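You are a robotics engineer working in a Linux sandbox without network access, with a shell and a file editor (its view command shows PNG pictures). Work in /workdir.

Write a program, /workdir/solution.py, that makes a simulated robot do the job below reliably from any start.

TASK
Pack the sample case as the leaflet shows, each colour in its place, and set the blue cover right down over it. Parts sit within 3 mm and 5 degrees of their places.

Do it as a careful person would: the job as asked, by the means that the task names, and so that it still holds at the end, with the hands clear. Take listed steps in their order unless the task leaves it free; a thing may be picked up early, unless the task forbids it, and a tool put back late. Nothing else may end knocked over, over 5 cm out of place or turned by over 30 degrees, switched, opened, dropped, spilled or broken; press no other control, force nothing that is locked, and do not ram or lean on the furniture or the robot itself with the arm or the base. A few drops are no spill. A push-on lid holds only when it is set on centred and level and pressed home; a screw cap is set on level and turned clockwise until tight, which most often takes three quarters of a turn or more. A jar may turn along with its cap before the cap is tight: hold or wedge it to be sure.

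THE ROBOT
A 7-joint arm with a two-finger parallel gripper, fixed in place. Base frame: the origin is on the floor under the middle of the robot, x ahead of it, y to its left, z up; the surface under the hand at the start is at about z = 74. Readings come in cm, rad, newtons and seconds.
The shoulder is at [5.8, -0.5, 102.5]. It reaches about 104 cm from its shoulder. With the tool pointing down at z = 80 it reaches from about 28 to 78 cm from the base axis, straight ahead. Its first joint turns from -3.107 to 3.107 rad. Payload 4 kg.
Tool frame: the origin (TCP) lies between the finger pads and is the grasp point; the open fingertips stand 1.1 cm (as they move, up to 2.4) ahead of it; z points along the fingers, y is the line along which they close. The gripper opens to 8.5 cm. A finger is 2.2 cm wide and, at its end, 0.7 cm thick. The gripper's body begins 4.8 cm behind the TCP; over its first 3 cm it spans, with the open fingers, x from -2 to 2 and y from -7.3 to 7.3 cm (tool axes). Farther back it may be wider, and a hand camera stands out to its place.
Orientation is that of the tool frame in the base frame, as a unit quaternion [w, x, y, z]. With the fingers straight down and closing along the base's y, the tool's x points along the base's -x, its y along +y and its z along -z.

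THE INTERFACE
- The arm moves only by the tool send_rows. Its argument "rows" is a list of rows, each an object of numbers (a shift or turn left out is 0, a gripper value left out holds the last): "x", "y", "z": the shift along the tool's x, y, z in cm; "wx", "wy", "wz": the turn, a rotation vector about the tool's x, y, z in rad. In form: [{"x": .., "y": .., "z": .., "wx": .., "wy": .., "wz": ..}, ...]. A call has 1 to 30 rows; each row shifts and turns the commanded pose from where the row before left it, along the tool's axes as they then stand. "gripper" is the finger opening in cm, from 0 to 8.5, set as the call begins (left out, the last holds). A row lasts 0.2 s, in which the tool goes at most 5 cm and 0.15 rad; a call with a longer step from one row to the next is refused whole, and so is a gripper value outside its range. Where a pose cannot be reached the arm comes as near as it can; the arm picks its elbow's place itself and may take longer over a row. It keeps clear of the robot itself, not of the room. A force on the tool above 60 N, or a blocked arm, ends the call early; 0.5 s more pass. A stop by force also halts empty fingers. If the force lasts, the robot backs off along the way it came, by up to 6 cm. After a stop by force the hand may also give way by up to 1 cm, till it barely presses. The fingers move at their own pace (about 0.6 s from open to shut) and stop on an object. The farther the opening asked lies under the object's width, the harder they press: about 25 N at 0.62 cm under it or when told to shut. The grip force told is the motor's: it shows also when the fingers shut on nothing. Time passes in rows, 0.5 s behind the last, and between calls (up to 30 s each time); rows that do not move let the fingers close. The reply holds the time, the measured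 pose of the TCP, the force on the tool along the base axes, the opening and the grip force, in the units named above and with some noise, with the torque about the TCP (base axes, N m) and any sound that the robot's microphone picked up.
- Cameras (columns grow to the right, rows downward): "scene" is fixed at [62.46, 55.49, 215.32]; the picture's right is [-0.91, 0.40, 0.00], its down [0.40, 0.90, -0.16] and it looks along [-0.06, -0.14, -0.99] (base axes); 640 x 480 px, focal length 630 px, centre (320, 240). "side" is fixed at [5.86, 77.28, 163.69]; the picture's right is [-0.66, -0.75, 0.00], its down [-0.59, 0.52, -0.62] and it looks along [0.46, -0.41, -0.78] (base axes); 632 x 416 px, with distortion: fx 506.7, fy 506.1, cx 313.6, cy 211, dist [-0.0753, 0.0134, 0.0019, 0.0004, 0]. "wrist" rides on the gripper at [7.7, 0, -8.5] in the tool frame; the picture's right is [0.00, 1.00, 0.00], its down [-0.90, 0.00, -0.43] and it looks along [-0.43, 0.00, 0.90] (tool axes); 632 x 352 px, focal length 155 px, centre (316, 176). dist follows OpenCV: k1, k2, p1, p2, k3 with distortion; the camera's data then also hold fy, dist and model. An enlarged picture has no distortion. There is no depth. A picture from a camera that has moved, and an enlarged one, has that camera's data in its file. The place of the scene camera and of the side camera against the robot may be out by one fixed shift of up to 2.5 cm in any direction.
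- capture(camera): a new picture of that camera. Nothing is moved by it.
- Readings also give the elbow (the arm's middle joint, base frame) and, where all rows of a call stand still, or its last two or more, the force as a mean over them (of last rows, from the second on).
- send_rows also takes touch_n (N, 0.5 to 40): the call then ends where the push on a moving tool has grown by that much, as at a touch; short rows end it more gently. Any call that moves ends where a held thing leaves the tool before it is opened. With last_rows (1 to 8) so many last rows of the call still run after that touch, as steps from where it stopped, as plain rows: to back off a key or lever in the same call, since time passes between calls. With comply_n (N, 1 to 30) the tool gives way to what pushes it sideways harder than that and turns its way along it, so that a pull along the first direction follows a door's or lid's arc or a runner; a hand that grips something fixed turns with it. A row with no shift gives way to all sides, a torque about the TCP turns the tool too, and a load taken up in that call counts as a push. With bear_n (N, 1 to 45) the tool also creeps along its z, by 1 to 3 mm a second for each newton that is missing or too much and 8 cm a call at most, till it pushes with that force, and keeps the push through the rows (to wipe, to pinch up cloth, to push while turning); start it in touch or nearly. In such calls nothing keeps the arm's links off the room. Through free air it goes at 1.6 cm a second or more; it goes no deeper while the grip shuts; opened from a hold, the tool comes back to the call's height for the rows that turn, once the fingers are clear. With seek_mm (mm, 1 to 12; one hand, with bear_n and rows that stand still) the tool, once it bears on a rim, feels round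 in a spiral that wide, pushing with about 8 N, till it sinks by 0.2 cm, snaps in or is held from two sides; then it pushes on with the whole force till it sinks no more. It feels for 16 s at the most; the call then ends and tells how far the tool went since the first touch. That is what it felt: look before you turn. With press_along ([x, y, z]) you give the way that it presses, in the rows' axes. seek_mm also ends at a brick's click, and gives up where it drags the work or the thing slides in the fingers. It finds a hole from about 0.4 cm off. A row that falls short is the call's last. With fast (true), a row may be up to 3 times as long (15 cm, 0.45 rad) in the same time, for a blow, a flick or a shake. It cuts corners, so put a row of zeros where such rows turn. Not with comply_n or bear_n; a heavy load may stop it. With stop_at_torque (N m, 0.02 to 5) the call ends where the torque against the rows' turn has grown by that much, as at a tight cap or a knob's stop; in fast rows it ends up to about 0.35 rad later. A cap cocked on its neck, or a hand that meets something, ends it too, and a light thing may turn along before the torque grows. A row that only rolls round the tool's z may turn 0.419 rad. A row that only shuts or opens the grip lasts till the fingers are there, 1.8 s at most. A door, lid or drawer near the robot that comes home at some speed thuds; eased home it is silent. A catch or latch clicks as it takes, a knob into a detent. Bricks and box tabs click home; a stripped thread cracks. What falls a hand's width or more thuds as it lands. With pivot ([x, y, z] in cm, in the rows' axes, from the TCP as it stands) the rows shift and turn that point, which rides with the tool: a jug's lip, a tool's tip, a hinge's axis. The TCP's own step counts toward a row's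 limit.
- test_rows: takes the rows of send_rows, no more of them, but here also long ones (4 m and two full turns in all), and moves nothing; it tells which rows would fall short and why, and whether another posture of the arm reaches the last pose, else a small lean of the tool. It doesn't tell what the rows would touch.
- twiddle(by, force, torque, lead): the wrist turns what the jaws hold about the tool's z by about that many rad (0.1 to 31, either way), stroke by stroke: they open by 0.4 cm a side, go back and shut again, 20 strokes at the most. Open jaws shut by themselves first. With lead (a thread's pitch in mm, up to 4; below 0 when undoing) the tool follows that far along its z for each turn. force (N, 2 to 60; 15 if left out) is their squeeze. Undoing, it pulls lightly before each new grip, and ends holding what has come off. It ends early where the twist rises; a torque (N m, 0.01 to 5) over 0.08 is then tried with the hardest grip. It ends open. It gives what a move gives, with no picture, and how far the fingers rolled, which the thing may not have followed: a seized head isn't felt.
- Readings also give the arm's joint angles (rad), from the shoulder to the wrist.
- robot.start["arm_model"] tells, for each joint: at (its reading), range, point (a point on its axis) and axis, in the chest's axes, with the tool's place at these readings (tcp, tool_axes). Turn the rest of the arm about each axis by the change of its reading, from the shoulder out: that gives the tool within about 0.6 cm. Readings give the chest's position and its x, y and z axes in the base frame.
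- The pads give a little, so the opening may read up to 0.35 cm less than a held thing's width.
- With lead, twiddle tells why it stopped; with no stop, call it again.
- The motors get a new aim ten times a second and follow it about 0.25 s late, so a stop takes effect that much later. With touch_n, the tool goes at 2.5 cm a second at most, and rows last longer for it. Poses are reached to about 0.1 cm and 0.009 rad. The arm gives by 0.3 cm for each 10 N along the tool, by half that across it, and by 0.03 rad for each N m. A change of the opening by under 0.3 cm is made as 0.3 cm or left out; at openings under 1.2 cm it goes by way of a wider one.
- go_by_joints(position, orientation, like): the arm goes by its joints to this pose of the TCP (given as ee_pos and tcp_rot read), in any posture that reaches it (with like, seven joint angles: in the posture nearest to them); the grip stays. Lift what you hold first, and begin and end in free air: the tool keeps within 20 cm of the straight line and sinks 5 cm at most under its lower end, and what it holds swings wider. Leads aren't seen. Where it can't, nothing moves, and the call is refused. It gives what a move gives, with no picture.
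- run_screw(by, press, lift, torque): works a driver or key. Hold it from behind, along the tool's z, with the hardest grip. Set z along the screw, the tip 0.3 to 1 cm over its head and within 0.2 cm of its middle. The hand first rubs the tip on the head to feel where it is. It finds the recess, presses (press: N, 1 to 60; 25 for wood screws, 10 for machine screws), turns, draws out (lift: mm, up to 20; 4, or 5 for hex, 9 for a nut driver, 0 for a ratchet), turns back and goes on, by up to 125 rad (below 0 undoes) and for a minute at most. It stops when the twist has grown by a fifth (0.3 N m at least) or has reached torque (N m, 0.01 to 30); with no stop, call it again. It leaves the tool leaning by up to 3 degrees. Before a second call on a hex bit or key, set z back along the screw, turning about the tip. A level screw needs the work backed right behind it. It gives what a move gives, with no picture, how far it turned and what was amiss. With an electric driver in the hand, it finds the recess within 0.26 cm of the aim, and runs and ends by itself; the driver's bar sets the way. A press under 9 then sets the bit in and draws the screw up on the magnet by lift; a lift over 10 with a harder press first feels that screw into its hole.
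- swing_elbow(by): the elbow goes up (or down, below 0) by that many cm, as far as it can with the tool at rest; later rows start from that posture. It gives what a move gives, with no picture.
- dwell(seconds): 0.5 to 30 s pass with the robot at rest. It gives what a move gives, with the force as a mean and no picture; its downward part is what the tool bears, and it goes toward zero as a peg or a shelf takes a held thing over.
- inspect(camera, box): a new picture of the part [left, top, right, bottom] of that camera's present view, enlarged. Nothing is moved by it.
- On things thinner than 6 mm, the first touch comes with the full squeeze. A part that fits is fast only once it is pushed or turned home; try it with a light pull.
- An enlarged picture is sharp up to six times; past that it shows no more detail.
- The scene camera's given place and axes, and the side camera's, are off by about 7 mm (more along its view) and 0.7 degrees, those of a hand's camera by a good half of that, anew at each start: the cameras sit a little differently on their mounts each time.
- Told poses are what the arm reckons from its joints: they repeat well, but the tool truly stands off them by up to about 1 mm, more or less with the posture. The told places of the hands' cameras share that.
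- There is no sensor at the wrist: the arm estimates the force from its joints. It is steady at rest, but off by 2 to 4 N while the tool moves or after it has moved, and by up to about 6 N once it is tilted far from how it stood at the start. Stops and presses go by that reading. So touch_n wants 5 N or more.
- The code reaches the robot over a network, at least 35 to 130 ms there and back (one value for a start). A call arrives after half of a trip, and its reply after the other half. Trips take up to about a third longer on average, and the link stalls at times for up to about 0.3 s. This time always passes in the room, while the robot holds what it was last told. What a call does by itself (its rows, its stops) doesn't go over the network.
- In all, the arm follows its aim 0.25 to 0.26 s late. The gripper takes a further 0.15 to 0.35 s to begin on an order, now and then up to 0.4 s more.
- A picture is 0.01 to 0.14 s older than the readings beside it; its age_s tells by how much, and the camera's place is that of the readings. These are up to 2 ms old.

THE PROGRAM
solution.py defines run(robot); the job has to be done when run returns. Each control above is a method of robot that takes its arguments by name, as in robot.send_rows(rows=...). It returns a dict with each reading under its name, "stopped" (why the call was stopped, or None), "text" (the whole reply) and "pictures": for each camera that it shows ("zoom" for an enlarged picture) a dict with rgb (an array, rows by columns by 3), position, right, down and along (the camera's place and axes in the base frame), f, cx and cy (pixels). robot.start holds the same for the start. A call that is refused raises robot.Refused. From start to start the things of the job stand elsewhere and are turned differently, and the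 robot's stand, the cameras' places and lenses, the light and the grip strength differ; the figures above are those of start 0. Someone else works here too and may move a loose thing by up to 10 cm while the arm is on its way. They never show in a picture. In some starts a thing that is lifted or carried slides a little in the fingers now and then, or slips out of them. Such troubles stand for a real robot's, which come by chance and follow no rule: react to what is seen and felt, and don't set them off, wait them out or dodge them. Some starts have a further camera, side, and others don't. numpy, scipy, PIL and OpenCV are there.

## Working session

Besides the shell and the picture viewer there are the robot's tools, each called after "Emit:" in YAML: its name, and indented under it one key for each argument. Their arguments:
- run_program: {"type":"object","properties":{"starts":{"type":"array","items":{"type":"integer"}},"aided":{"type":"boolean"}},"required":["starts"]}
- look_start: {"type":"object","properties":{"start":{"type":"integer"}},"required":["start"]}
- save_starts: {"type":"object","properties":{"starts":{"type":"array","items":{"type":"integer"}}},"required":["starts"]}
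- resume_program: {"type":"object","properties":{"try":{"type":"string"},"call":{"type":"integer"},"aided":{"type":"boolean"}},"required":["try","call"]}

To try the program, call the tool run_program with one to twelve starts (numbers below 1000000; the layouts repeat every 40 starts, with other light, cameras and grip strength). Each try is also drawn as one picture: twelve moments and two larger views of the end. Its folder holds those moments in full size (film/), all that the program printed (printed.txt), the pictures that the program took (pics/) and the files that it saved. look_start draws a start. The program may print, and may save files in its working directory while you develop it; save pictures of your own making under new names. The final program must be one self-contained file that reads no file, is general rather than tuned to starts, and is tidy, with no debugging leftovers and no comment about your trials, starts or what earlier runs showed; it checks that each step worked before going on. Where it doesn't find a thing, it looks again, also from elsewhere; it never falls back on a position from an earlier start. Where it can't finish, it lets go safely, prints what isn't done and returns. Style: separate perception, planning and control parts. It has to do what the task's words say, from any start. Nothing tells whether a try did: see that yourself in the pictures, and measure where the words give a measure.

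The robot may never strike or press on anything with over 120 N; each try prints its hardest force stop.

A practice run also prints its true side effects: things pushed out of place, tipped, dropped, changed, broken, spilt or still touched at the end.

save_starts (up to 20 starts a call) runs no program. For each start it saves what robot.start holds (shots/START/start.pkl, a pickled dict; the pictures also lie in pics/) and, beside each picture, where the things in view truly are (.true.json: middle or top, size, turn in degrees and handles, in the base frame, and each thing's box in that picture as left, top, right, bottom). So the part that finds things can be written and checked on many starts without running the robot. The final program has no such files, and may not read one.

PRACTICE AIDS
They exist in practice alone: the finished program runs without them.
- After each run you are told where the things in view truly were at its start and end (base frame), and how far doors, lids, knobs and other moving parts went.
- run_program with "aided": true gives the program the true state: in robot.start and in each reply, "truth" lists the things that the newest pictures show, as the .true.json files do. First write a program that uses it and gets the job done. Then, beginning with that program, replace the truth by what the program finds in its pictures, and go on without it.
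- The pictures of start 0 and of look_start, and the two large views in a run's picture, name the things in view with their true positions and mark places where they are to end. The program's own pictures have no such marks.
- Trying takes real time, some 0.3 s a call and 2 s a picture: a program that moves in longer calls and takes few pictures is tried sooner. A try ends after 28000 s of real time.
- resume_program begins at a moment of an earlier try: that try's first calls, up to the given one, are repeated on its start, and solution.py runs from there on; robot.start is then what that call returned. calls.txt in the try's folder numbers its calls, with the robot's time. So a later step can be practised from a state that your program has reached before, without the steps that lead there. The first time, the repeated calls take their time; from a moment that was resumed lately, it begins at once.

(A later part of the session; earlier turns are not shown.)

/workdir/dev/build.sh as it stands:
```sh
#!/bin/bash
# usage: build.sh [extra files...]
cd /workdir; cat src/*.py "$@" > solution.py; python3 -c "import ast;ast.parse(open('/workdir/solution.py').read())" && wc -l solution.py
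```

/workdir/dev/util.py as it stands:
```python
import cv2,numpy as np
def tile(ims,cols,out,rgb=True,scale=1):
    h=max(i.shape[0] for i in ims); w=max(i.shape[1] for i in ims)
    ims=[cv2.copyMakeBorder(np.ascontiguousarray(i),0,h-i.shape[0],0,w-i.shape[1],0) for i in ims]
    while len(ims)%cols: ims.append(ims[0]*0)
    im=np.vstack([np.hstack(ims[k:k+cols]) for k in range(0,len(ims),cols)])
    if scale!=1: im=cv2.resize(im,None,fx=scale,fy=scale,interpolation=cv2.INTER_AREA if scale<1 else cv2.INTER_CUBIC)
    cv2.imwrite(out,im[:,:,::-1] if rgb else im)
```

```bash
cd /workdir && cat dev/trace.py dev/sum.py dev/ed.py dev/ov.py; dev/build.sh dev/trace.py
```

```text
# ---------------- development trace (not part of the final program) ----------------
import pickle,time,traceback,io,sys
np.set_printoptions(precision=3,suppress=True,linewidth=200)
_T=open('trace.txt','w'); _PICS=[]; _S={'truth':{},'t':0,'packer':None,'n':0}
def _log(*a): print(*a,file=_T,flush=True)
def _tname(t): return {'bobbin':f'{t.colour} silk bobbin','card':f'{t.colour} wool card','reel':f'{t.colour} braid reel','case':'sample case','cover':'case cover'}.get(t.kind)
def _terr(t):
    tr=_S['truth'].get(_tname(t))
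    if tr is None or t.frame is None: return ''
    h={'bobbin':2.6,'card':2.8,'reel':1.0,'case':2.5,'cover':4.6}[t.kind]
    return f"truth-err {place(t.frame,(0,0,h))-tr['centre']} tilt {tr['tilt']}"
_View=View
class View(_View):
    def __init__(s,picture,mount_error=np.zeros(6),opening=None):
        _View.__init__(s,picture,mount_error,opening); s.n=len(_PICS); P=_S['packer']
        _PICS.append(dict(pic={k:(cv2.imencode('.png',v)[1] if k=='rgb' else v) for k,v in picture.items()},mount=mount_error,opening=opening,fits=[],truth=dict(_S['truth']),
            things=[(t.kind,t.colour,t.frame,t.seat,t.packed) for t in P.scene.things],table=P.scene.table,held=P.pilot.held and (str(P.pilot.held),P.pilot.grasp.__dict__)))
        _log(f'  picture {s.n} zoom {s.focal/155:.1f}')
def _wrap(cls,name,show):
    f=getattr(cls,name)
    def g(self,*a,**k):
        t0=time.process_time()
        r=f(self,*a,**k); show(self,a,k,r,time.process_time()-t0); return r
    setattr(cls,name,g)
def _pre(cls,name,show):
    f=getattr(cls,name)
    def g(self,*a,**k): show(self,a,k); return f(self,*a,**k)
    setattr(cls,name,g)
_q=lambda r:'FAIL' if not r else f'sup {r.support:.2f} view {r.in_view:.2f} col {r.colour:.2f}'
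_fit=fit
def fit(views,shape,frame,spread,others=(),reach=.4,anchor=None):
    r=_fit(views,shape,frame,spread,others,reach,anchor); _S['last']=r
    for v in views:
        p,_,_,seen=v.outline(shape.moved(r.frame),[*others,*v.screens]); _PICS[v.n]['fits'].append((v.project(p[seen]).astype('f2'),r.support))
    return r
_wrap(Scene,'search',lambda s,a,k,r,t:_log('  search',a[1],_q(r),_terr(a[1]) if r else '',f'{t:.1f}s'))
def _confirm(f):
    def g(s,view,thing,*a,**k):
        b=thing.frame; r=f(s,view,thing,*a,**k); _log('  confirm',thing,_q(r),_q(_S['last']) if not r else step_between(b,thing.frame),_terr(thing)); return r
    return g
Scene.confirm=_confirm(Scene.confirm)
_wrap(Scene,'in_hand',lambda s,a,k,r,t:_log('  in_hand',a[1],_q(r),step_between(a[0].hand@inverse(a[2].hand),r.frame),_terr(Thing(a[1].kind,a[1].colour,r.frame)),f'{t:.1f}s'))
_wrap(Scene,'read_leaflet',lambda s,a,k,r,t:_log('  leaflet',r,[(str(p),p.seat) for p in s.parts]))
_gr=lambda r:r and f"cost {r[0].cost:.2f} (array([{np.degrees(hand_angles(r[0].hand)[0]):.0f}, {np.degrees(hand_angles(r[0].hand)[1]):.0f}, 0])) {r[0].contact} w{r[0].width}"
_wrap(Planner,'stopover',lambda s,a,k,r,t:_log('STOPOVER',a[0],_gr(r),r[2][:3,3],round(lean_of(r[2]),1),f'{t:.1f}s'))
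_wrap(Planner,'transfer',lambda s,a,k,r,t:_log('PLAN',a[0],_gr(r) or 'cost inf ',f'{t:.1f}s'))
_cal=calibrate
def calibrate(*a): r=_cal(*a); _log('calibrate',r and (r[0],r[1][:3,3],r[2:])); return r
def _sent(s,a,k,r,t):
    R=s.reading; e=step_between(a[0][-1],s.frame); e=np.r_[a[0][-1][:3,:3]@e[:3],a[0][-1][:3,:3]@e[3:]]
    _log(f"    #{_S['n']} t{R['time']:.1f} rows {len(a[0])} {k or ''} at {s.frame[:3,3].round(2)} err {e} F {np.round(R['wrist_force'],1)} w {R['width']}",(r or '')[:70],*[l for l in R['text'].split('\n') if 'sound' in l.lower() or 'heard' in l.lower()])
_wrap(Hand,'_send',_sent)
_wrap(Hand,'swing_to',lambda s,a,k,r,t:_log('    swing',s.frame[:3,3],s.reading['joint angles']))
_wrap(Hand,'can_follow',lambda s,a,k,r,t:r or _log('    cannot follow'))
_wrap(Scene,'seated',lambda s,a,k,r,t:_log('  seated',a[1],r,_q(_S['last']),step_between(s.case.frame@a[1].seat_in_case(),a[1].frame),_terr(a[1])))
for _c,_n in product((Packer,Scout),('take','insert','let_go','find_again','survey','read_leaflet','set_down','put_aside','misplaced','_recover')):
    if hasattr(_c,_n): _pre(_c,_n,lambda s,a,k,n=_n:_log(n.upper(),*[x for x in a if isinstance(x,Thing)]))
_pre(Packer,'__init__',lambda s,a,k:_S.update(packer=s))
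_pre(Trouble,'__init__',lambda s,a,k:_log('TROUBLE',*a))
class _Robot:
    def __init__(s,r): s._r=r
    def __getattr__(s,n):
        f=getattr(s._r,n)
        if not callable(f) or n=='Refused': return f
        def g(**k):
            r=f(**k); _S['n']+=1
            if r.get('truth') and r.get('pictures'): _S['truth']={t['name']:t for t in r['truth']}
            return r
        return g
_run=run
def run(robot):
    t0=time.time()
    try: _run(_Robot(robot))
    except Exception: _log(traceback.format_exc()); print(traceback.format_exc()[-300:])
    finally: pickle.dump(_PICS,open('pics.pkl','wb')); _log('END real',round(time.time()-t0),'cpu',round(time.process_time()))
# short summary of runs: sum.py rundir...
import sys,re
for d in sys.argv[1:]:
    L=open(d+'/trace.txt').read().split('\n'); out=[]; cur=''
    for i,l in enumerate(L):
        if l.startswith('PLAN'):
            m=re.match(r'PLAN (.*) cost (\S+) (?:\(array\(\[\s*(\S+),\s*(\S+),)?',l); out.append(' |'+''.join(w[:2] for w in m[1].split())+(f'({m[4]})' if m[4] and abs(float(m[4]))>20 else '')+('e' if m[3] and abs(float(m[3]))>45 else ''))
        elif 'seek_mm' in l: out.append('s')
        elif l.startswith(('TROUBLE','STOPOVER','FIND_AGAIN','PUT_ASIDE')): out.append(f'\n    L{i+1} '+l[:110]+'\n   ')
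        elif 'swing' in l and out: out.append('~')
        elif 'seated' in l and 'False' in l: out.append(f'\n    L{i+1} '+l[:170]+'\n   ')
        elif l.startswith(('END','Traceback')) or 'Error' in l: out.append(' '+l[:100])
    print(d,''.join(out))
def sub(f,*pairs):
    f='/workdir/src/'+f; s=open(f).read()
    for a,b in zip(pairs[::2],pairs[1::2]):
        assert s.count(a)==1,(f,a,s.count(a)); s=s.replace(a,b)
    open(f,'w').write(s)
def cut(f,a,b,new):
    f='/workdir/src/'+f; s=open(f).read(); i=s.index(a); j=s.index(b,i) if b else len(s)
    open(f,'w').write(s[:i]+new+s[j:])
# usage: ov.py rundir n [n...] : pictures with the last fits drawn
import sys,pickle; sys.path.insert(0,'/workdir/dev')
from util import *
P=pickle.load(open(sys.argv[1]+'/pics.pkl','rb')); ims=[]
for a in sys.argv[2:]:
    for n in (range(int(a.split('-')[0]),int(a.split('-')[1])+1) if '-' in a else [int(a)]):
        if n>=len(P): continue
        im=cv2.imdecode(P[n]['pic']['rgb'],1)
        for k,(uv,s) in enumerate(P[n]['fits'][-4:]):
            for u in uv.astype(float):
                if abs(u).max()<3000: cv2.circle(im,tuple(int(x) for x in (u-.5)*16),11,[(0,255,0),(255,255,0),(0,255,255),(255,0,255)][k],-1,cv2.LINE_AA,4)
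        cv2.putText(im,str(n),(5,22),0,.8,(255,255,255),2); ims.append(im)
tile(ims,min(3,len(ims)),'/workdir/dev/out/a.png')
2067 solution.py
```

Emit:
run_program:
  starts: [0,1,2]
  aided: true

```text
start 0: the program ran to its end; ended at 653 s after 401 calls; force stops 0; side effects: none; picture: runs/016_start0/film.png
truly, at the start (base frame, cm): sample case middle [51.3, 27.2, 76.5], turned -14.0 degrees; blue silk bobbin middle [29.8, 37.3, 76.6], turned 95.0 degrees; yellow silk bobbin middle [30.0, 51.8, 76.6], turned 44.0 degrees; red silk bobbin middle [32.4, 45.5, 76.6], turned 70.0 degrees; green silk bobbin middle [33.4, 25.5, 76.6], turned -158.0 degrees; orange silk bobbin middle [31.0, 32.3, 76.6], turned -165.0 degrees; purple silk bobbin middle [60.3, 44.0, 76.6], turned 76.0 degrees; pink wool card middle [50.8, 8.5, 77.3], turned -90.0 degrees; teal wool card middle [41.8, 8.5, 77.3], turned -90.0 degrees; cream wool card middle [55.3, 8.5, 77.3], turned -90.0 degrees; brown wool card middle [46.3, 8.5, 77.3], turned -90.0 degrees; green braid reel middle [32.1, 5.7, 75.0], turned -143.0 degrees; red braid reel middle [52.3, -7.2, 75.0], turned -79.0 degrees; case cover middle [54.9, 61.4, 78.6], turned -102.0 degrees
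truly, at the end (base frame, cm): sample case middle [51.3, 27.2, 76.5], turned -14.0 degrees; blue silk bobbin middle [43.2, 34.2, 77.8], turned 79.0 degrees; yellow silk bobbin middle [46.9, 33.2, 77.8], turned -11.0 degrees; red silk bobbin middle [50.6, 32.3, 77.8], turned 27.0 degrees; green silk bobbin middle [54.3, 31.4, 77.8], turned 159.0 degrees; orange silk bobbin middle [58.0, 30.4, 77.8], turned 167.0 degrees; purple silk bobbin middle [61.7, 29.5, 77.8], turned 6.0 degrees; pink wool card middle [42.0, 23.4, 78.0], turned 165.0 degrees; teal wool card middle [42.6, 25.7, 78.0], turned 166.0 degrees; cream wool card middle [43.2, 27.9, 78.0], turned 166.0 degrees; brown wool card middle [43.8, 30.4, 78.0], turned 166.0 degrees; green braid reel middle [34.4, 48.5, 75.0], turned -109.0 degrees; red braid reel middle [52.3, -7.2, 75.0], turned -79.0 degrees; case cover middle [54.9, 61.4, 78.6], turned -102.0 degrees
Trying again: the case is not under the green reel.
Trying again: the case is not under the green reel.
Trying again: the case is not under the green reel.
Trying again: the case is not under the green reel.
Trying again: the case is not under the green reel.
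Trying again: the green reel has moved.
1990, in run
    packer.work()
    ~~~~~~~~~~~^^
  File "solution.py", line 1981, in work
    self.pack(part)
    ~~~~~~~~~^^^^^^
  File "solution.py", line 1973, in pack
    raise Trouble(f"the {thing} could not be put in its place")
<run_path>.Trouble: the green reel could not be put in its place

start 1: the program ran to its end; ended at 770 s after 454 calls; force stops 0; side effects: none; picture: runs/016_start1/film.png
truly, at the start (base frame, cm): sample case middle [54.1, 25.5, 76.5], turned 164.0 degrees; blue silk bobbin middle [72.7, 35.5, 76.6], turned -111.0 degrees; yellow silk bobbin middle [50.0, 41.0, 76.6], turned -176.0 degrees; red silk bobbin middle [38.9, 49.3, 76.6], turned 178.0 degrees; green silk bobbin middle [44.9, 57.3, 76.6], turned -121.0 degrees; orange silk bobbin middle [51.2, 50.8, 76.6], turned -168.0 degrees; purple silk bobbin middle [61.3, 42.5, 76.6], turned -35.0 degrees; pink wool card middle [60.7, 8.5, 77.3], turned -90.0 degrees; teal wool card middle [51.7, 8.5, 77.3], turned -90.0 degrees; cream wool card middle [65.2, 8.5, 77.3], turned -90.0 degrees; brown wool card middle [56.2, 8.5, 77.3], turned -90.0 degrees; green braid reel middle [63.7, -6.0, 75.0], turned 81.0 degrees; red braid reel middle [43.0, 1.3, 75.0], turned 95.0 degrees; case cover middle [76.4, 63.1, 78.6], turned -114.0 degrees
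truly, at the end (base frame, cm): sample case middle [54.1, 25.3, 76.5], turned 163.0 degrees; blue silk bobbin middle [61.9, 18.1, 77.8], turned -94.0 degrees; yellow silk bobbin middle [58.2, 19.2, 77.8], turned 135.0 degrees; red silk bobbin middle [54.6, 20.2, 77.8], turned 114.0 degrees; green silk bobbin middle [51.0, 21.3, 77.8], turned 176.0 degrees; orange silk bobbin middle [47.3, 22.4, 77.8], turned 136.0 degrees; purple silk bobbin middle [43.7, 23.5, 77.8], turned -64.0 degrees; pink wool card middle [63.5, 28.7, 78.0], turned 164.0 degrees; teal wool card middle [62.8, 26.5, 78.0], turned 163.0 degrees; cream wool card middle [62.1, 24.1, 78.0], turned 164.0 degrees; brown wool card middle [61.5, 21.8, 78.0], turned 164.0 degrees; green braid reel middle [50.9, 46.0, 75.0], turned 116.0 degrees; red braid reel middle [43.0, 1.3, 75.0], turned 95.0 degrees; case cover middle [76.4, 63.1, 78.6], turned -114.0 degrees
Trying again: the case is not under the purple bobbin.
Trying again: the case is not under the green reel.
Trying again: the case is not under the green reel.
Trying again: the case is not under the green reel.
Trying again: the case is not under the green reel.
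Trying again: the case is not under the green reel.
Trying again: the case is not under the green reel.
1990, in run
    packer.work()
    ~~~~~~~~~~~^^
  File "solution.py", line 1981, in work
    self.pack(part)
    ~~~~~~~~~^^^^^^
  File "solution.py", line 1973, in pack
    raise Trouble(f"the {thing} could not be put in its place")
<run_path>.Trouble: the green reel could not be put in its place

start 2: the program ran to its end; ended at 499 s after 299 calls; force stops 0; side effects: none; picture: runs/016_start2/film.png
truly, at the start (base frame, cm): sample case middle [53.4, 32.5, 76.5], turned -87.0 degrees; blue silk bobbin middle [35.9, 56.8, 76.6], turned -92.0 degrees; yellow silk bobbin middle [35.1, 75.3, 76.6], turned 142.0 degrees; red silk bobbin middle [68.1, 28.4, 76.6], turned -140.0 degrees; green silk bobbin middle [34.2, 52.2, 76.6], turned -175.0 degrees; orange silk bobbin middle [48.1, 69.6, 76.6], turned 134.0 degrees; purple silk bobbin middle [43.6, 50.2, 76.6], turned 133.0 degrees; pink wool card middle [55.8, 13.5, 77.3], turned -90.0 degrees; teal wool card middle [46.8, 13.5, 77.3], turned -90.0 degrees; cream wool card middle [60.2, 13.5, 77.3], turned -90.0 degrees; brown wool card middle [51.3, 13.5, 77.3], turned -90.0 degrees; green braid reel middle [36.5, 7.3, 75.0], turned 38.0 degrees; red braid reel middle [38.9, 30.1, 75.0], turned 161.0 degrees; case cover middle [60.7, 61.6, 78.6], turned 87.0 degrees
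truly, at the end (base frame, cm): sample case middle [53.4, 32.7, 76.5], turned -87.0 degrees; blue silk bobbin middle [57.6, 42.4, 77.8], turned -115.0 degrees; yellow silk bobbin middle [57.9, 38.7, 77.8], turned 135.0 degrees; red silk bobbin middle [58.0, 34.8, 77.8], turned -84.0 degrees; green silk bobbin middle [58.2, 31.0, 77.8], turned -157.0 degrees; orange silk bobbin middle [58.4, 27.3, 77.8], turned 153.0 degrees; purple silk bobbin middle [58.6, 23.4, 77.8], turned 166.0 degrees; pink wool card middle [55.8, 13.5, 77.3], turned -90.0 degrees; teal wool card middle [46.8, 13.5, 77.3], turned -90.0 degrees; cream wool card middle [60.2, 13.5, 77.3], turned -90.0 degrees; brown wool card middle [54.3, 40.8, 78.0], turned -87.0 degrees; green braid reel middle [36.5, 7.3, 75.0], turned 38.0 degrees; red braid reel middle [38.9, 30.1, 75.0], turned 161.0 degrees; case cover middle [60.7, 61.6, 78.6], turned 87.0 degrees; leaflet middle [82.9, 35.0, 87.3], turned -92.0 degrees
Trying again: the cream card has moved.
Trying again: the cream card has moved.
Trying again: the cream card has moved.
Trying again: the cream card is not held as it should be.
Trying again: the cream card is not held as it should be.
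Trying again: the cream card is not held as it should be.
Trying again: the cream card is not held as it should be.
1990, in run
    packer.work()
    ~~~~~~~~~~~^^
  File "solution.py", line 1981, in work
    self.pack(part)
    ~~~~~~~~~^^^^^^
  File "solution.py", line 1973, in pack
    raise Trouble(f"the {thing} could not be put in its place")
<run_path>.Trouble: the cream card could not be put in its place
```

```bash
cd /workdir && python3 dev/sum.py runs/016_start* | cut -c1-160 | head -90
```

```text
runs/016_start0  |blbos |yebos |rebo |grbo |orbo |pubo |brcas |crca |tecas |picas |grre
    L402 TROUBLE the case is not under the green reel
   
    L404 PUT_ASIDE
    |grre
    L438 TROUBLE the case is not under the green reel
   
    L440 PUT_ASIDE
    |grre
    L474 TROUBLE the case is not under the green reel
   
    L476 PUT_ASIDE
    |grre
    L510 TROUBLE the case is not under the green reel
   
    L512 PUT_ASIDE
    |grre
    L546 TROUBLE the case is not under the green reel
   
    L548 PUT_ASIDE
    |grre
    L565 TROUBLE the green reel has moved
   
    L567 TROUBLE the green reel could not be put in its place
    Traceback (most recent call last): END real 615 cpu 34
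runs/016_start1  |blbo |yebo |rebo |grbo |orbos |pubo
    L235 TROUBLE the case is not under the purple bobbin
   
    L237 PUT_ASIDE
    |pubos |brca |crcas |tecas |picas |grre
    L448 TROUBLE the case is not under the green reel
   
    L450 PUT_ASIDE
    |grre
    L484 TROUBLE the case is not under the green reel
   
    L486 PUT_ASIDE
    |grre
    L520 TROUBLE the case is not under the green reel
   
    L522 PUT_ASIDE
    |grre
    L556 TROUBLE the case is not under the green reel
   
    L558 PUT_ASIDE
    |grre
    L592 TROUBLE the case is not under the green reel
   
    L594 PUT_ASIDE
    |grre
    L628 TROUBLE the case is not under the green reel
   
    L630 PUT_ASIDE
   
    L641 TROUBLE the green reel could not be put in its place
    Traceback (most recent call last): END real 721 cpu 37
runs/016_start2  |blbos |yebo(-25) |rebo |grbos |orbo(-25)s |pubos |brca
    L256 FIND_AGAIN cream card
   
    L272 TROUBLE the cream card has moved
    |brca~ |crca(-25)e
    L318 TROUBLE the cream card has moved
    |crcae
    L328 FIND_AGAIN cream card
   
    L337 TROUBLE the cream card has moved
    |crcae
    L350 TROUBLE the cream card is not held as it should be
    |crcae
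    L366 TROUBLE the cream card is not held as it should be
    |crca(-25)e
    L382 TROUBLE the cream card is not held as it should be
    |crcae
    L398 TROUBLE the cream card is not held as it should be
   
    L403 TROUBLE the cream card could not be put in its place
    Traceback (most recent call last): END real 447 cpu 55
```

```bash
cd /workdir && grep -n "PLAN green reel" runs/016_start0/trace.txt | head -2; n=$(grep -n "PLAN green reel" runs/016_start0/trace.txt | head -1 | cut -d: -f1); sed -n "$n,+32p" runs/016_start0/trace.txt | cut -c1-220; echo; n=$(grep -n "PLAN cream card" runs/016_start2/trace.txt | head -1 | cut -d: -f1); sed -n "$n,+45p" runs/016_start2/trace.txt | cut -c1-220
```

```text
379:PLAN green reel cost 0.81 (array([0, 15, 0])) [0.  0.  1.4] w5.4 0.7s
415:PLAN green reel cost 0.00 (array([0, -0, 0])) [0.  0.  1.2] w5.4 0.5s
PLAN green reel cost 0.81 (array([0, 15, 0])) [0.  0.  1.4] w5.4 0.7s
TAKE green reel
    #268 t456.0 rows 1 {'gripper': 7.2} at [41.88 23.32 85.64] err [ 0.014  0.026 -0.016  0.     0.    -0.001] F [-0.3  0.2  0.1] w 7.16 
    #270 t458.4 rows 9  at [32.35  5.79 85.12] err [ 0.045  0.017  0.018  0.004 -0.001 -0.003] F [-0.1 -0.6 -1.5] w 7.16 
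  picture 63 zoom 2.4
  confirm green reel sup 0.86 view 1.00 col 0.86 [ 0.009 -0.022  0.001  0.    -0.    -0.003] truth-err [-0.164  0.003  0.064] tilt 0
    #272 t459.3 rows 1  at [32.32  5.8  85.19] err [ 0.029  0.014  0.021 -0.001  0.003 -0.   ] F [ 0.  -0.5 -1.5] w 7.16 
    #273 t462.7 rows 14 {'touch_n': 12} at [32.28  5.82 78.62] err [-0.011  0.034 -0.031 -0.001  0.003 -0.   ] F [-1.6  2.7  0.2] w 7.16 
    #274 t464.7 rows 7 {'touch_n': 10} at [32.32  5.82 76.84] err [ 0.029  0.034  0.026 -0.001  0.003 -0.   ] F [-1.1  1.  -0.4] w 7.16 
    #275 t466.4 rows 1 {'gripper': 0.0} at [32.34  5.83 76.89] err [ 0.037  0.031  0.066 -0.004 -0.004  0.001] F [-2.1 -0.8  4.1] w 5.36 
  picture 64 zoom 5.9
  in_hand green reel sup 0.94 view 0.91 col 0.90 [ 0.106  0.014  0.005 -0.001 -0.002 -0.   ] truth-err [-0.232 -0.021  0.048] tilt 0 0.0s
    #277 t469.1 rows 10  at [32.29  5.81 87.66] err [-0.043  0.021  0.059 -0.004 -0.004  0.001] F [-0.8  0.5 -0.1] w 5.36 
INSERT case
    #279 t472.1 rows 11  at [51.11 24.09 87.63] err [ 0.015  0.002  0.039 -0.    -0.004 -0.   ] F [ 0.2  0.  -0.4] w 5.36 
  picture 65 zoom 1.5
  in_hand green reel sup 0.87 view 0.93 col 0.94 [ 0.002 -0.001  0.001 -0.001 -0.    -0.   ] truth-err [-0.185  0.059  0.099] tilt 0 0.0s
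  confirm case sup 0.93 view 0.52 col 0.73 [-0.041  0.014  0.002 -0.     0.     0.001] truth-err [-0.133  0.027  0.109] tilt 0
    #282 t473.3 rows 2  at [51.1 24.1 87.6] err [ 0.04  -0.015  0.012  0.002  0.002 -0.002] F [-0.6 -0.9 -0.5] w 5.36 
    #283 t476.1 rows 11 {'touch_n': 12} at [51.02 24.08 82.47] err [-0.04  -0.035 -0.058  0.004  0.001 -0.002] F [-1.6  0.9 -0.2] w 5.36 
  picture 66 zoom 4.0
  in_hand green reel sup 0.95 view 0.95 col 0.94 [ 0.002  0.004  0.002  0.    -0.001 -0.   ] truth-err [-0.153  0.042  0.021] tilt 0 0.0s
  confirm case FAIL sup 0.97 view 0.10 col 0.60 truth-err [-0.133  0.027  0.109] tilt 0
TROUBLE the case is not under the green reel
_RECOVER
PUT_ASIDE
    #286 t479.9 rows 7  at [51.09 24.11 87.6 ] err [ 0.026 -0.001  0.003 -0.    -0.001 -0.001] F [-1.2  1.9  0. ] w 5.36 
SET_DOWN
    #288 t484.2 rows 18  at [34.56 48.82 87.66] err [-0.021  0.076  0.071  0.002 -0.004  0.   ] F [-0.6 -0.4  0.8] w 5.36 
  picture 67 zoom 5.9
  in_hand green reel sup 0.95 view 0.89 col 0.96 [-0.006 -0.005  0.003 -0.001 -0.002 -0.   ] truth-err [-0.167 -0.154  0.062] tilt 0 0.0s
    #290 t488.9 rows 20 {'touch_n': 12} at [34.62 48.68 77.86] err [ 0.043 -0.056 -0.024  0.003  0.001 -0.004] F [-1.6 -1.3 -0.1] w 5.36 
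    #291 t492.5 rows 13 {'touch_n': 7} at [34.64 48.71 76.88] err [ 0.063 -0.026  0.296  0.003  0.002  0.005] F [-2.   2.1  1.4] w 5.36 stopped in row 13: the force on the tool changed by as much as was ask

PLAN cream card cost 3.49 (array([90, -25, 0])) [0.  0.  4.5] w5.0 0.4s
TAKE cream card
    #228 t392.5 rows 1 {'gripper': 6.6} at [54.25 40.64 92.35] err [ 0.002 -0.048 -0.06  -0.003 -0.001  0.   ] F [0.1 0.4 0. ] w 6.64 
    #230 t399.3 rows 30  at [67.92 23.85 96.99] err [ 0.031 -0.023 -0.032  0.003 -0.004 -0.003] F [0.5 1.5 0.3] w 6.64 
    #231 t404.3 rows 22  at [70.69 18.31 98.23] err [ 0.021 -0.037 -0.065 -0.002 -0.003  0.002] F [0.7 2.9 0.2] w 6.64 
  picture 56 zoom 1.6
  confirm cream card FAIL sup 0.54 view 1.00 col 0.52 truth-err [10.164  7.535 11.098] tilt 0
  search cream card sup 0.82 view 0.65 col 1.00 truth-err [13.347 22.916 -0.485] tilt 0 0.4s
TROUBLE the cream card has moved
_RECOVER
PLAN cream card cost 4.05 (array([90, -20, 0])) [0.  0.  3.9] w5.0 0.3s
TAKE cream card
    #234 t407.5 rows 1 {'gripper': 6.6} at [70.72 18.37 98.3 ] err [ 0.012 -0.002 -0.029 -0.003 -0.     0.001] F [0.7 2.8 0.2] w 6.64 
    #236 t414.6 rows 30  at [52.23 23.86 86.73] err [ 0.01   0.041 -0.017  0.005  0.003  0.003] F [ 1.5 -0.8  0.7] w 6.64 
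    #237 t417.8 rows 13  at [72.6  36.54 85.26] err [-0.105  0.032 -0.04  -0.     0.003  0.002] F [-0.7 -0.6 -1.2] w 6.64 
  picture 57 zoom 2.1
  confirm cream card FAIL sup 0.41 view 0.65 col 0.91 truth-err [13.347 22.916 -0.485] tilt 0
  search cream card FAIL  0.5s
FIND_AGAIN cream card
    #240 t420.5 rows 7  at [65.22 31.94 94.19] err [-0.067 -0.022  0.064  0.002  0.003 -0.   ] F [ 0.1  0.8 -0.7] w 6.64 
  picture 58 zoom 1.9
    #243 t423.2 rows 5  at [69.85 23.34 91.71] err [-0.049 -0.023 -0.061  0.005 -0.001 -0.003] F [1.7 0.7 1. ] w 6.64 
  picture 59 zoom 2.5
    #246 t426.9 rows 10  at [70.63 14.28 86.87] err [ 0.094  0.004  0.087  0.002 -0.     0.001] F [ 0.4  0.6 -1.3] w 6.64 
  picture 60 zoom 2.8
    #249 t431.3 rows 18  at [66.3  33.37 86.85] err [ 0.04  -0.071  0.068  0.     0.    -0.   ] F [ 0.5  0.4 -0.9] w 6.64 
  picture 61 zoom 3.0
TROUBLE the cream card has moved
_RECOVER
PLAN cream card cost 4.05 (array([90, -20, 0])) [0.  0.  3.9] w5.0 0.4s
TAKE cream card
    #252 t441.0 rows 1 {'gripper': 6.6} at [66.21 33.49 86.76] err [-0.026  0.027 -0.069 -0.003 -0.001  0.001] F [ 0.3  0.5 -0.4] w 6.64 
    #254 t443.3 rows 8  at [72.92 22.73 85.59] err [-0.019 -0.01   0.01  -0.004 -0.002 -0.   ] F [-0.4  1.7 -0.2] w 6.64 
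  picture 62 zoom 2.2
  confirm cream card sup 0.70 view 0.46 col 1.00 [-0.163 -0.036 -0.     0.014 -0.001  0.003] truth-err [13.87   8.853 -0.521] tilt 0
    #256 t444.2 rows 1  at [73.   22.59 85.53] err [-0.051  0.025 -0.024 -0.001 -0.003 -0.002] F [ 0.4  0.2 -0.5] w 6.64 
    #257 t446.0 rows 6 {'touch_n': 12} at [72.99 22.6  82.67] err [-0.061  0.035 -0.087 -0.001 -0.001 -0.003] F [0.8 0.5 0.3] w 6.64 
    #258 t448.4 rows 9 {'touch_n': 10} at [72.96 22.53 80.09] err [-0.091 -0.035 -0.061 -0.002 -0.001  0.005] F [-0.6 -0.4  0.4] w 6.64 
    #259 t449.8 rows 1 {'gripper': 0.0} at [72.99 22.55 80.15] err [-0.025 -0.001  0.023  0.001 -0.     0.004] F [-0.9 -0.7 -0.1] w 0.0 
  picture 63 zoom 6.0
TROUBLE the cream card is not held as it should be
LET_GO
    #261 t451.6 rows 1 {'gripper': 5.7} at [73.02 22.53 80.18] err [-0.025 -0.011  0.033 -0.001 -0.001  0.003] F [-0.8 -0.8 -0.2] w 5.68 
    #262 t453.7 rows 7  at [73.04 22.54 85.69] err [-0.005 -0.001 -0.05  -0.001 -0.001  0.003] F [ 0.3  0.3 -1.2] w 5.68 
_RECOVER
PLAN cream card cost 4.40 (array([90, -20, 0])) [0.  0.  3.7] w5.0 0.4s
```

```bash
cd /workdir && sed -n 248,300p runs/016_start2/trace.txt | cut -c1-200; grep -n "search\|calib\|leaflet" runs/016_start2/trace.txt | head -24 | cut -c1-160; python3 dev/ov.py runs/016_start2 0-1 45-51
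```

```text
    #176 t295.6 rows 1 {'gripper': 2.3} at [58.56 23.29 85.45] err [-0.02   0.036 -0.047  0.    -0.    -0.   ] F [-0.1  0.7 -2.2] w 2.35 
    #178 t297.5 rows 6  at [51.3  13.42 85.58] err [-0.016  0.016 -0.005  0.001 -0.002  0.001] F [1.  1.2 0.7] w 2.35 
  picture 43 zoom 2.1
  confirm teal card sup 1.00 view 0.65 col 0.98 [ 0.036  0.04  -0.002  0.004 -0.001 -0.008] truth-err [-0.016 -0.062  0.033] tilt 0
  confirm pink card sup 0.98 view 0.65 col 0.94 [ 0.061  0.053 -0.003 -0.002  0.001  0.006] truth-err [-0.045 -0.026  0.033] tilt 0
  confirm cream card FAIL sup 0.95 view 0.65 col 0.63 truth-err [ 0.114 -0.087  0.037] tilt 0
  confirm brown card sup 0.97 view 0.82 col 1.00 [ 0.01  -0.022 -0.    -0.001  0.    -0.002] truth-err [-0.005 -0.104  0.035] tilt 0
  search cream card FAIL  0.5s
FIND_AGAIN cream card
    #181 t301.8 rows 14  at [54.78 12.1  95.49] err [ 0.049  0.065  0.032 -0.002 -0.001 -0.005] F [ 0.6  0.  -0.3] w 2.35 
  picture 44 zoom 1.9
    #184 t304.1 rows 3  at [54.16 12.03 91.79] err [-0.04   0.035  0.019 -0.002 -0.001 -0.003] F [2.3 0.4 1.1] w 2.35 
  picture 45 zoom 2.5
    #187 t307.4 rows 12  at [56.9   1.62 86.81] err [ 0.068  0.018  0.024  0.003 -0.001  0.   ] F [-0.4  1.3  0.5] w 2.35 
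  picture 46 zoom 2.8
    #190 t314.3 rows 30  at [51.61 22.34 86.91] err [-0.047 -0.064  0.13   0.004 -0.001  0.004] F [ 0.6  0.2 -1.4] w 2.35 
    #191 t315.1 rows 1  at [51.63 22.36 86.85] err [-0.027 -0.044  0.07   0.004  0.001  0.003] F [ 0.4 -0.2 -0.9] w 2.35 
  picture 47 zoom 3.0
    #194 t326.5 rows 12  at [64.95 14.73 91.77] err [-0.005 -0.012  0.005 -0.002 -0.001  0.001] F [ 0.5  1.  -0.5] w 2.35 
  picture 48 zoom 2.5
    #197 t329.9 rows 12  at [67.57  4.35 86.82] err [-0.033  0.003  0.038 -0.001 -0.004 -0.002] F [0.7 0.6 0. ] w 2.35 
  picture 49 zoom 2.8
    #200 t335.0 rows 21  at [62.25 25.17 86.8 ] err [-0.144  0.02   0.015 -0.001  0.002  0.001] F [ 0.4 -0.2 -1.5] w 2.35 
  picture 50 zoom 3.0
TROUBLE the cream card has moved
_RECOVER
    #203 t343.8 rows 8  at [62.37 25.1  92.94] err [0.003 0.002 0.111 0.001 0.001 0.001] F [ 1.1  1.6 -1.8] w 2.35 
PLAN brown card cost 0.00 (array([0, -0, 0])) [0.  0.  4.7] w0.7 0.2s
TAKE brown card
    #204 t344.8 rows 1 {'gripper': 2.3} at [62.38 25.09 92.87] err [ 0.012 -0.009 -0.003 -0.001  0.001  0.   ] F [ 1.   1.6 -1.8] w 2.35 
    #206 t347.3 rows 8  at [ 62.39  25.11 108.04] err [0.022 0.011 0.026 0.002 0.002 0.   ] F [-0.6  0.9 -1.9] w 2.35 
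    swing [ 51.322  13.384 108.062] [0.286, 0.389, 0.003, 1.258, -0.003, 1.496, 1.288]
    #208 t357.0 rows 8  at [51.31 13.34 92.41] err [ 0.013 -0.052  0.014  0.001  0.002  0.001] F [0.  0.7 0.3] w 2.35 
  picture 51 zoom 2.8
  confirm teal card sup 0.95 view 0.65 col 0.99 [ 0.009  0.048 -0.001 -0.001 -0.001 -0.002] truth-err [-0.066 -0.055  0.032] tilt 0
  confirm pink card sup 0.97 view 0.65 col 0.96 [-0.019  0.031 -0.001 -0.004  0.001 -0.002] truth-err [-0.088 -0.043  0.032] tilt 0
  confirm brown card sup 0.89 view 0.89 col 1.00 [-0.003 -0.049  0.001  0.002  0.    -0.001] truth-err [-0.058 -0.101  0.036] tilt 0
    #210 t358.0 rows 1  at [51.19 13.41 92.44] err [-0.046  0.011  0.039  0.001  0.002  0.001] F [ 0.2  0.5 -0.2] w 2.35 
    #211 t362.4 rows 19 {'touch_n': 12} at [51.2  13.4  83.25] err [-0.036  0.001 -0.067  0.001  0.002  0.001] F [ 1.  -0.2  1.2] w 2.35 
    #212 t364.8 rows 9 {'touch_n': 10} at [51.18 13.39 80.71] err [-0.056 -0.009 -0.038  0.001  0.002  0.001] F [ 0.9 -0.1  2.4] w 2.35 
    #213 t365.9 rows 1 {'gripper': 0.0} at [51.21 13.37 80.74] err [-0.004 -0.026  0.007 -0.004 -0.003 -0.002] F [0.5 0.4 0. ] w 0.64 
  picture 52 zoom 3.5
  in_hand brown card sup 1.00 view 0.53 col 0.71 [ 0.077  0.027  0.     0.002 -0.    -0.002] truth-err [-0.02  -0.202  0.044] tilt 1 0.0s
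    #215 t369.3 rows 13  at [51.25 13.39 97.86] err [-0.004  0.014  0.122 -0.004 -0.003 -0.002] F [ 1.2 -1.  -0.3] w 0.64 
INSERT case
    #217 t372.4 rows 12  at [54.17 40.8  97.66] err [-0.071  0.053 -0.074 -0.003 -0.004  0.002] F [ 1.6 -0.2 -0.5] w 0.64 
  picture 53 zoom 2.4
  in_hand brown card sup 0.96 view 0.53 col 0.66 [ 0.001  0.016  0.     0.003 -0.     0.   ] truth-err [ 0.023 -0.194  0.06 ] tilt 0 0.0s
  confirm case sup 0.91 view 0.70 col 0.65 [ 0.042  0.02   0.006 -0.     0.    -0.   ] truth-err [ 0.086 -0.099  0.06 ] tilt 0
    #220 t373.8 rows 2  at [54.34 40.66 97.69] err [ 0.063 -0.045 -0.039 -0.004 -0.003  0.   ] F [0.9 0.6 0. ] w 0.64 
    #221 t380.2 rows 29 {'touch_n': 12} at [54.28 40.65 83.48] err [ 0.003 -0.055  0.03  -0.004 -0.003  0.   ] F [0.8 1.  0.8] w 0.64 
  picture 54 zoom 2.9
  in_hand brown card sup 0.97 view 0.62 col 0.69 [ 0.015 -0.034 -0.001 -0.006  0.     0.001] truth-err [ 0.068 -0.219  0.068] tilt 0 0.0s
12:  search leaflet sup 0.97 view 0.57 col 0.74  1.1s
13:  search case sup 1.00 view 0.67 col 0.72 truth-err [-0.47   0.2    1.175] tilt 0 8.9s
14:  search cover sup 1.00 view 0.99 col 0.90 truth-err [-0.377  0.139  1.474] tilt 0 0.5s
15:  search rack sup 0.82 view 1.00 col 0.64  3.7s
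18:  search case sup 0.99 view 1.00 col 0.74 truth-err [-0.21  -0.555  1.234] tilt 0 0.2s
21:  search case sup 0.96 view 1.00 col 0.73 truth-err [-0.219  0.468  1.293] tilt 0 0.2s
26:  search case sup 1.00 view 1.00 col 0.71 truth-err [0.173 0.509 1.209] tilt 0 0.2s
29:  search case sup 0.97 view 0.91 col 0.73 truth-err [ 0.411 -0.514  1.231] tilt 0 0.2s
33:  search case sup 1.00 view 1.00 col 0.73 truth-err [ 0.004 -0.473  1.261] tilt 0 0.2s
34:calibrate (array([ 0.167, -0.33 ,  1.252, -0.001,  0.007,  0.002]), array([53.402, 32.441, 74.016]), (np.float64(12.241960478370915),))
35:  search leaflet sup 0.97 view 0.79 col 0.69  0.4s
36:  search cover sup 1.00 view 0.99 col 0.90 truth-err [ 0.076 -0.105  0.01 ] tilt 0 0.3s
37:  search rack sup 0.87 view 0.84 col 0.77  1.0s
38:  search red bobbin sup 0.82 view 1.00 col 0.98 truth-err [ 0.019 -0.137  0.012] tilt 0 0.5s
39:  search orange bobbin sup 0.82 view 1.00 col 0.81 truth-err [-0.055 -0.047  0.01 ] tilt 0 1.5s
40:  search yellow bobbin sup 0.87 view 1.00 col 0.79 truth-err [ 0.126 -0.025  0.012] tilt 0 0.1s
41:  search green bobbin sup 0.86 view 0.83 col 0.95 truth-err [0.072 0.079 0.012] tilt 0 0.3s
42:  search blue bobbin sup 0.79 view 1.00 col 1.00 truth-err [ 0.004 -0.136  0.013] tilt 0 0.9s
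43:  search purple bobbin sup 0.84 view 1.00 col 0.99 truth-err [ 0.052 -0.202  0.013] tilt 0 0.2s
44:  search red reel sup 0.91 view 1.00 col 0.98 truth-err [ 0.082 -0.138  0.009] tilt 0 0.5s
45:  search green reel sup 0.98 view 1.00 col 0.80 truth-err [-0.114 -0.018  0.011] tilt 0 0.2s
52:  leaflet True [('red bobbin', 2), ('orange bobbin', 4), ('yellow bobbin', 1), ('green bobbin', 3), ('blue bobbin', 0), ('purple bobbin', 5), ('teal card', 2
255:  search cream card FAIL  0.5s
317:  search cream card sup 0.82 view 0.65 col 1.00 truth-err [13.347 22.916 -0.485] tilt 0 0.4s
```

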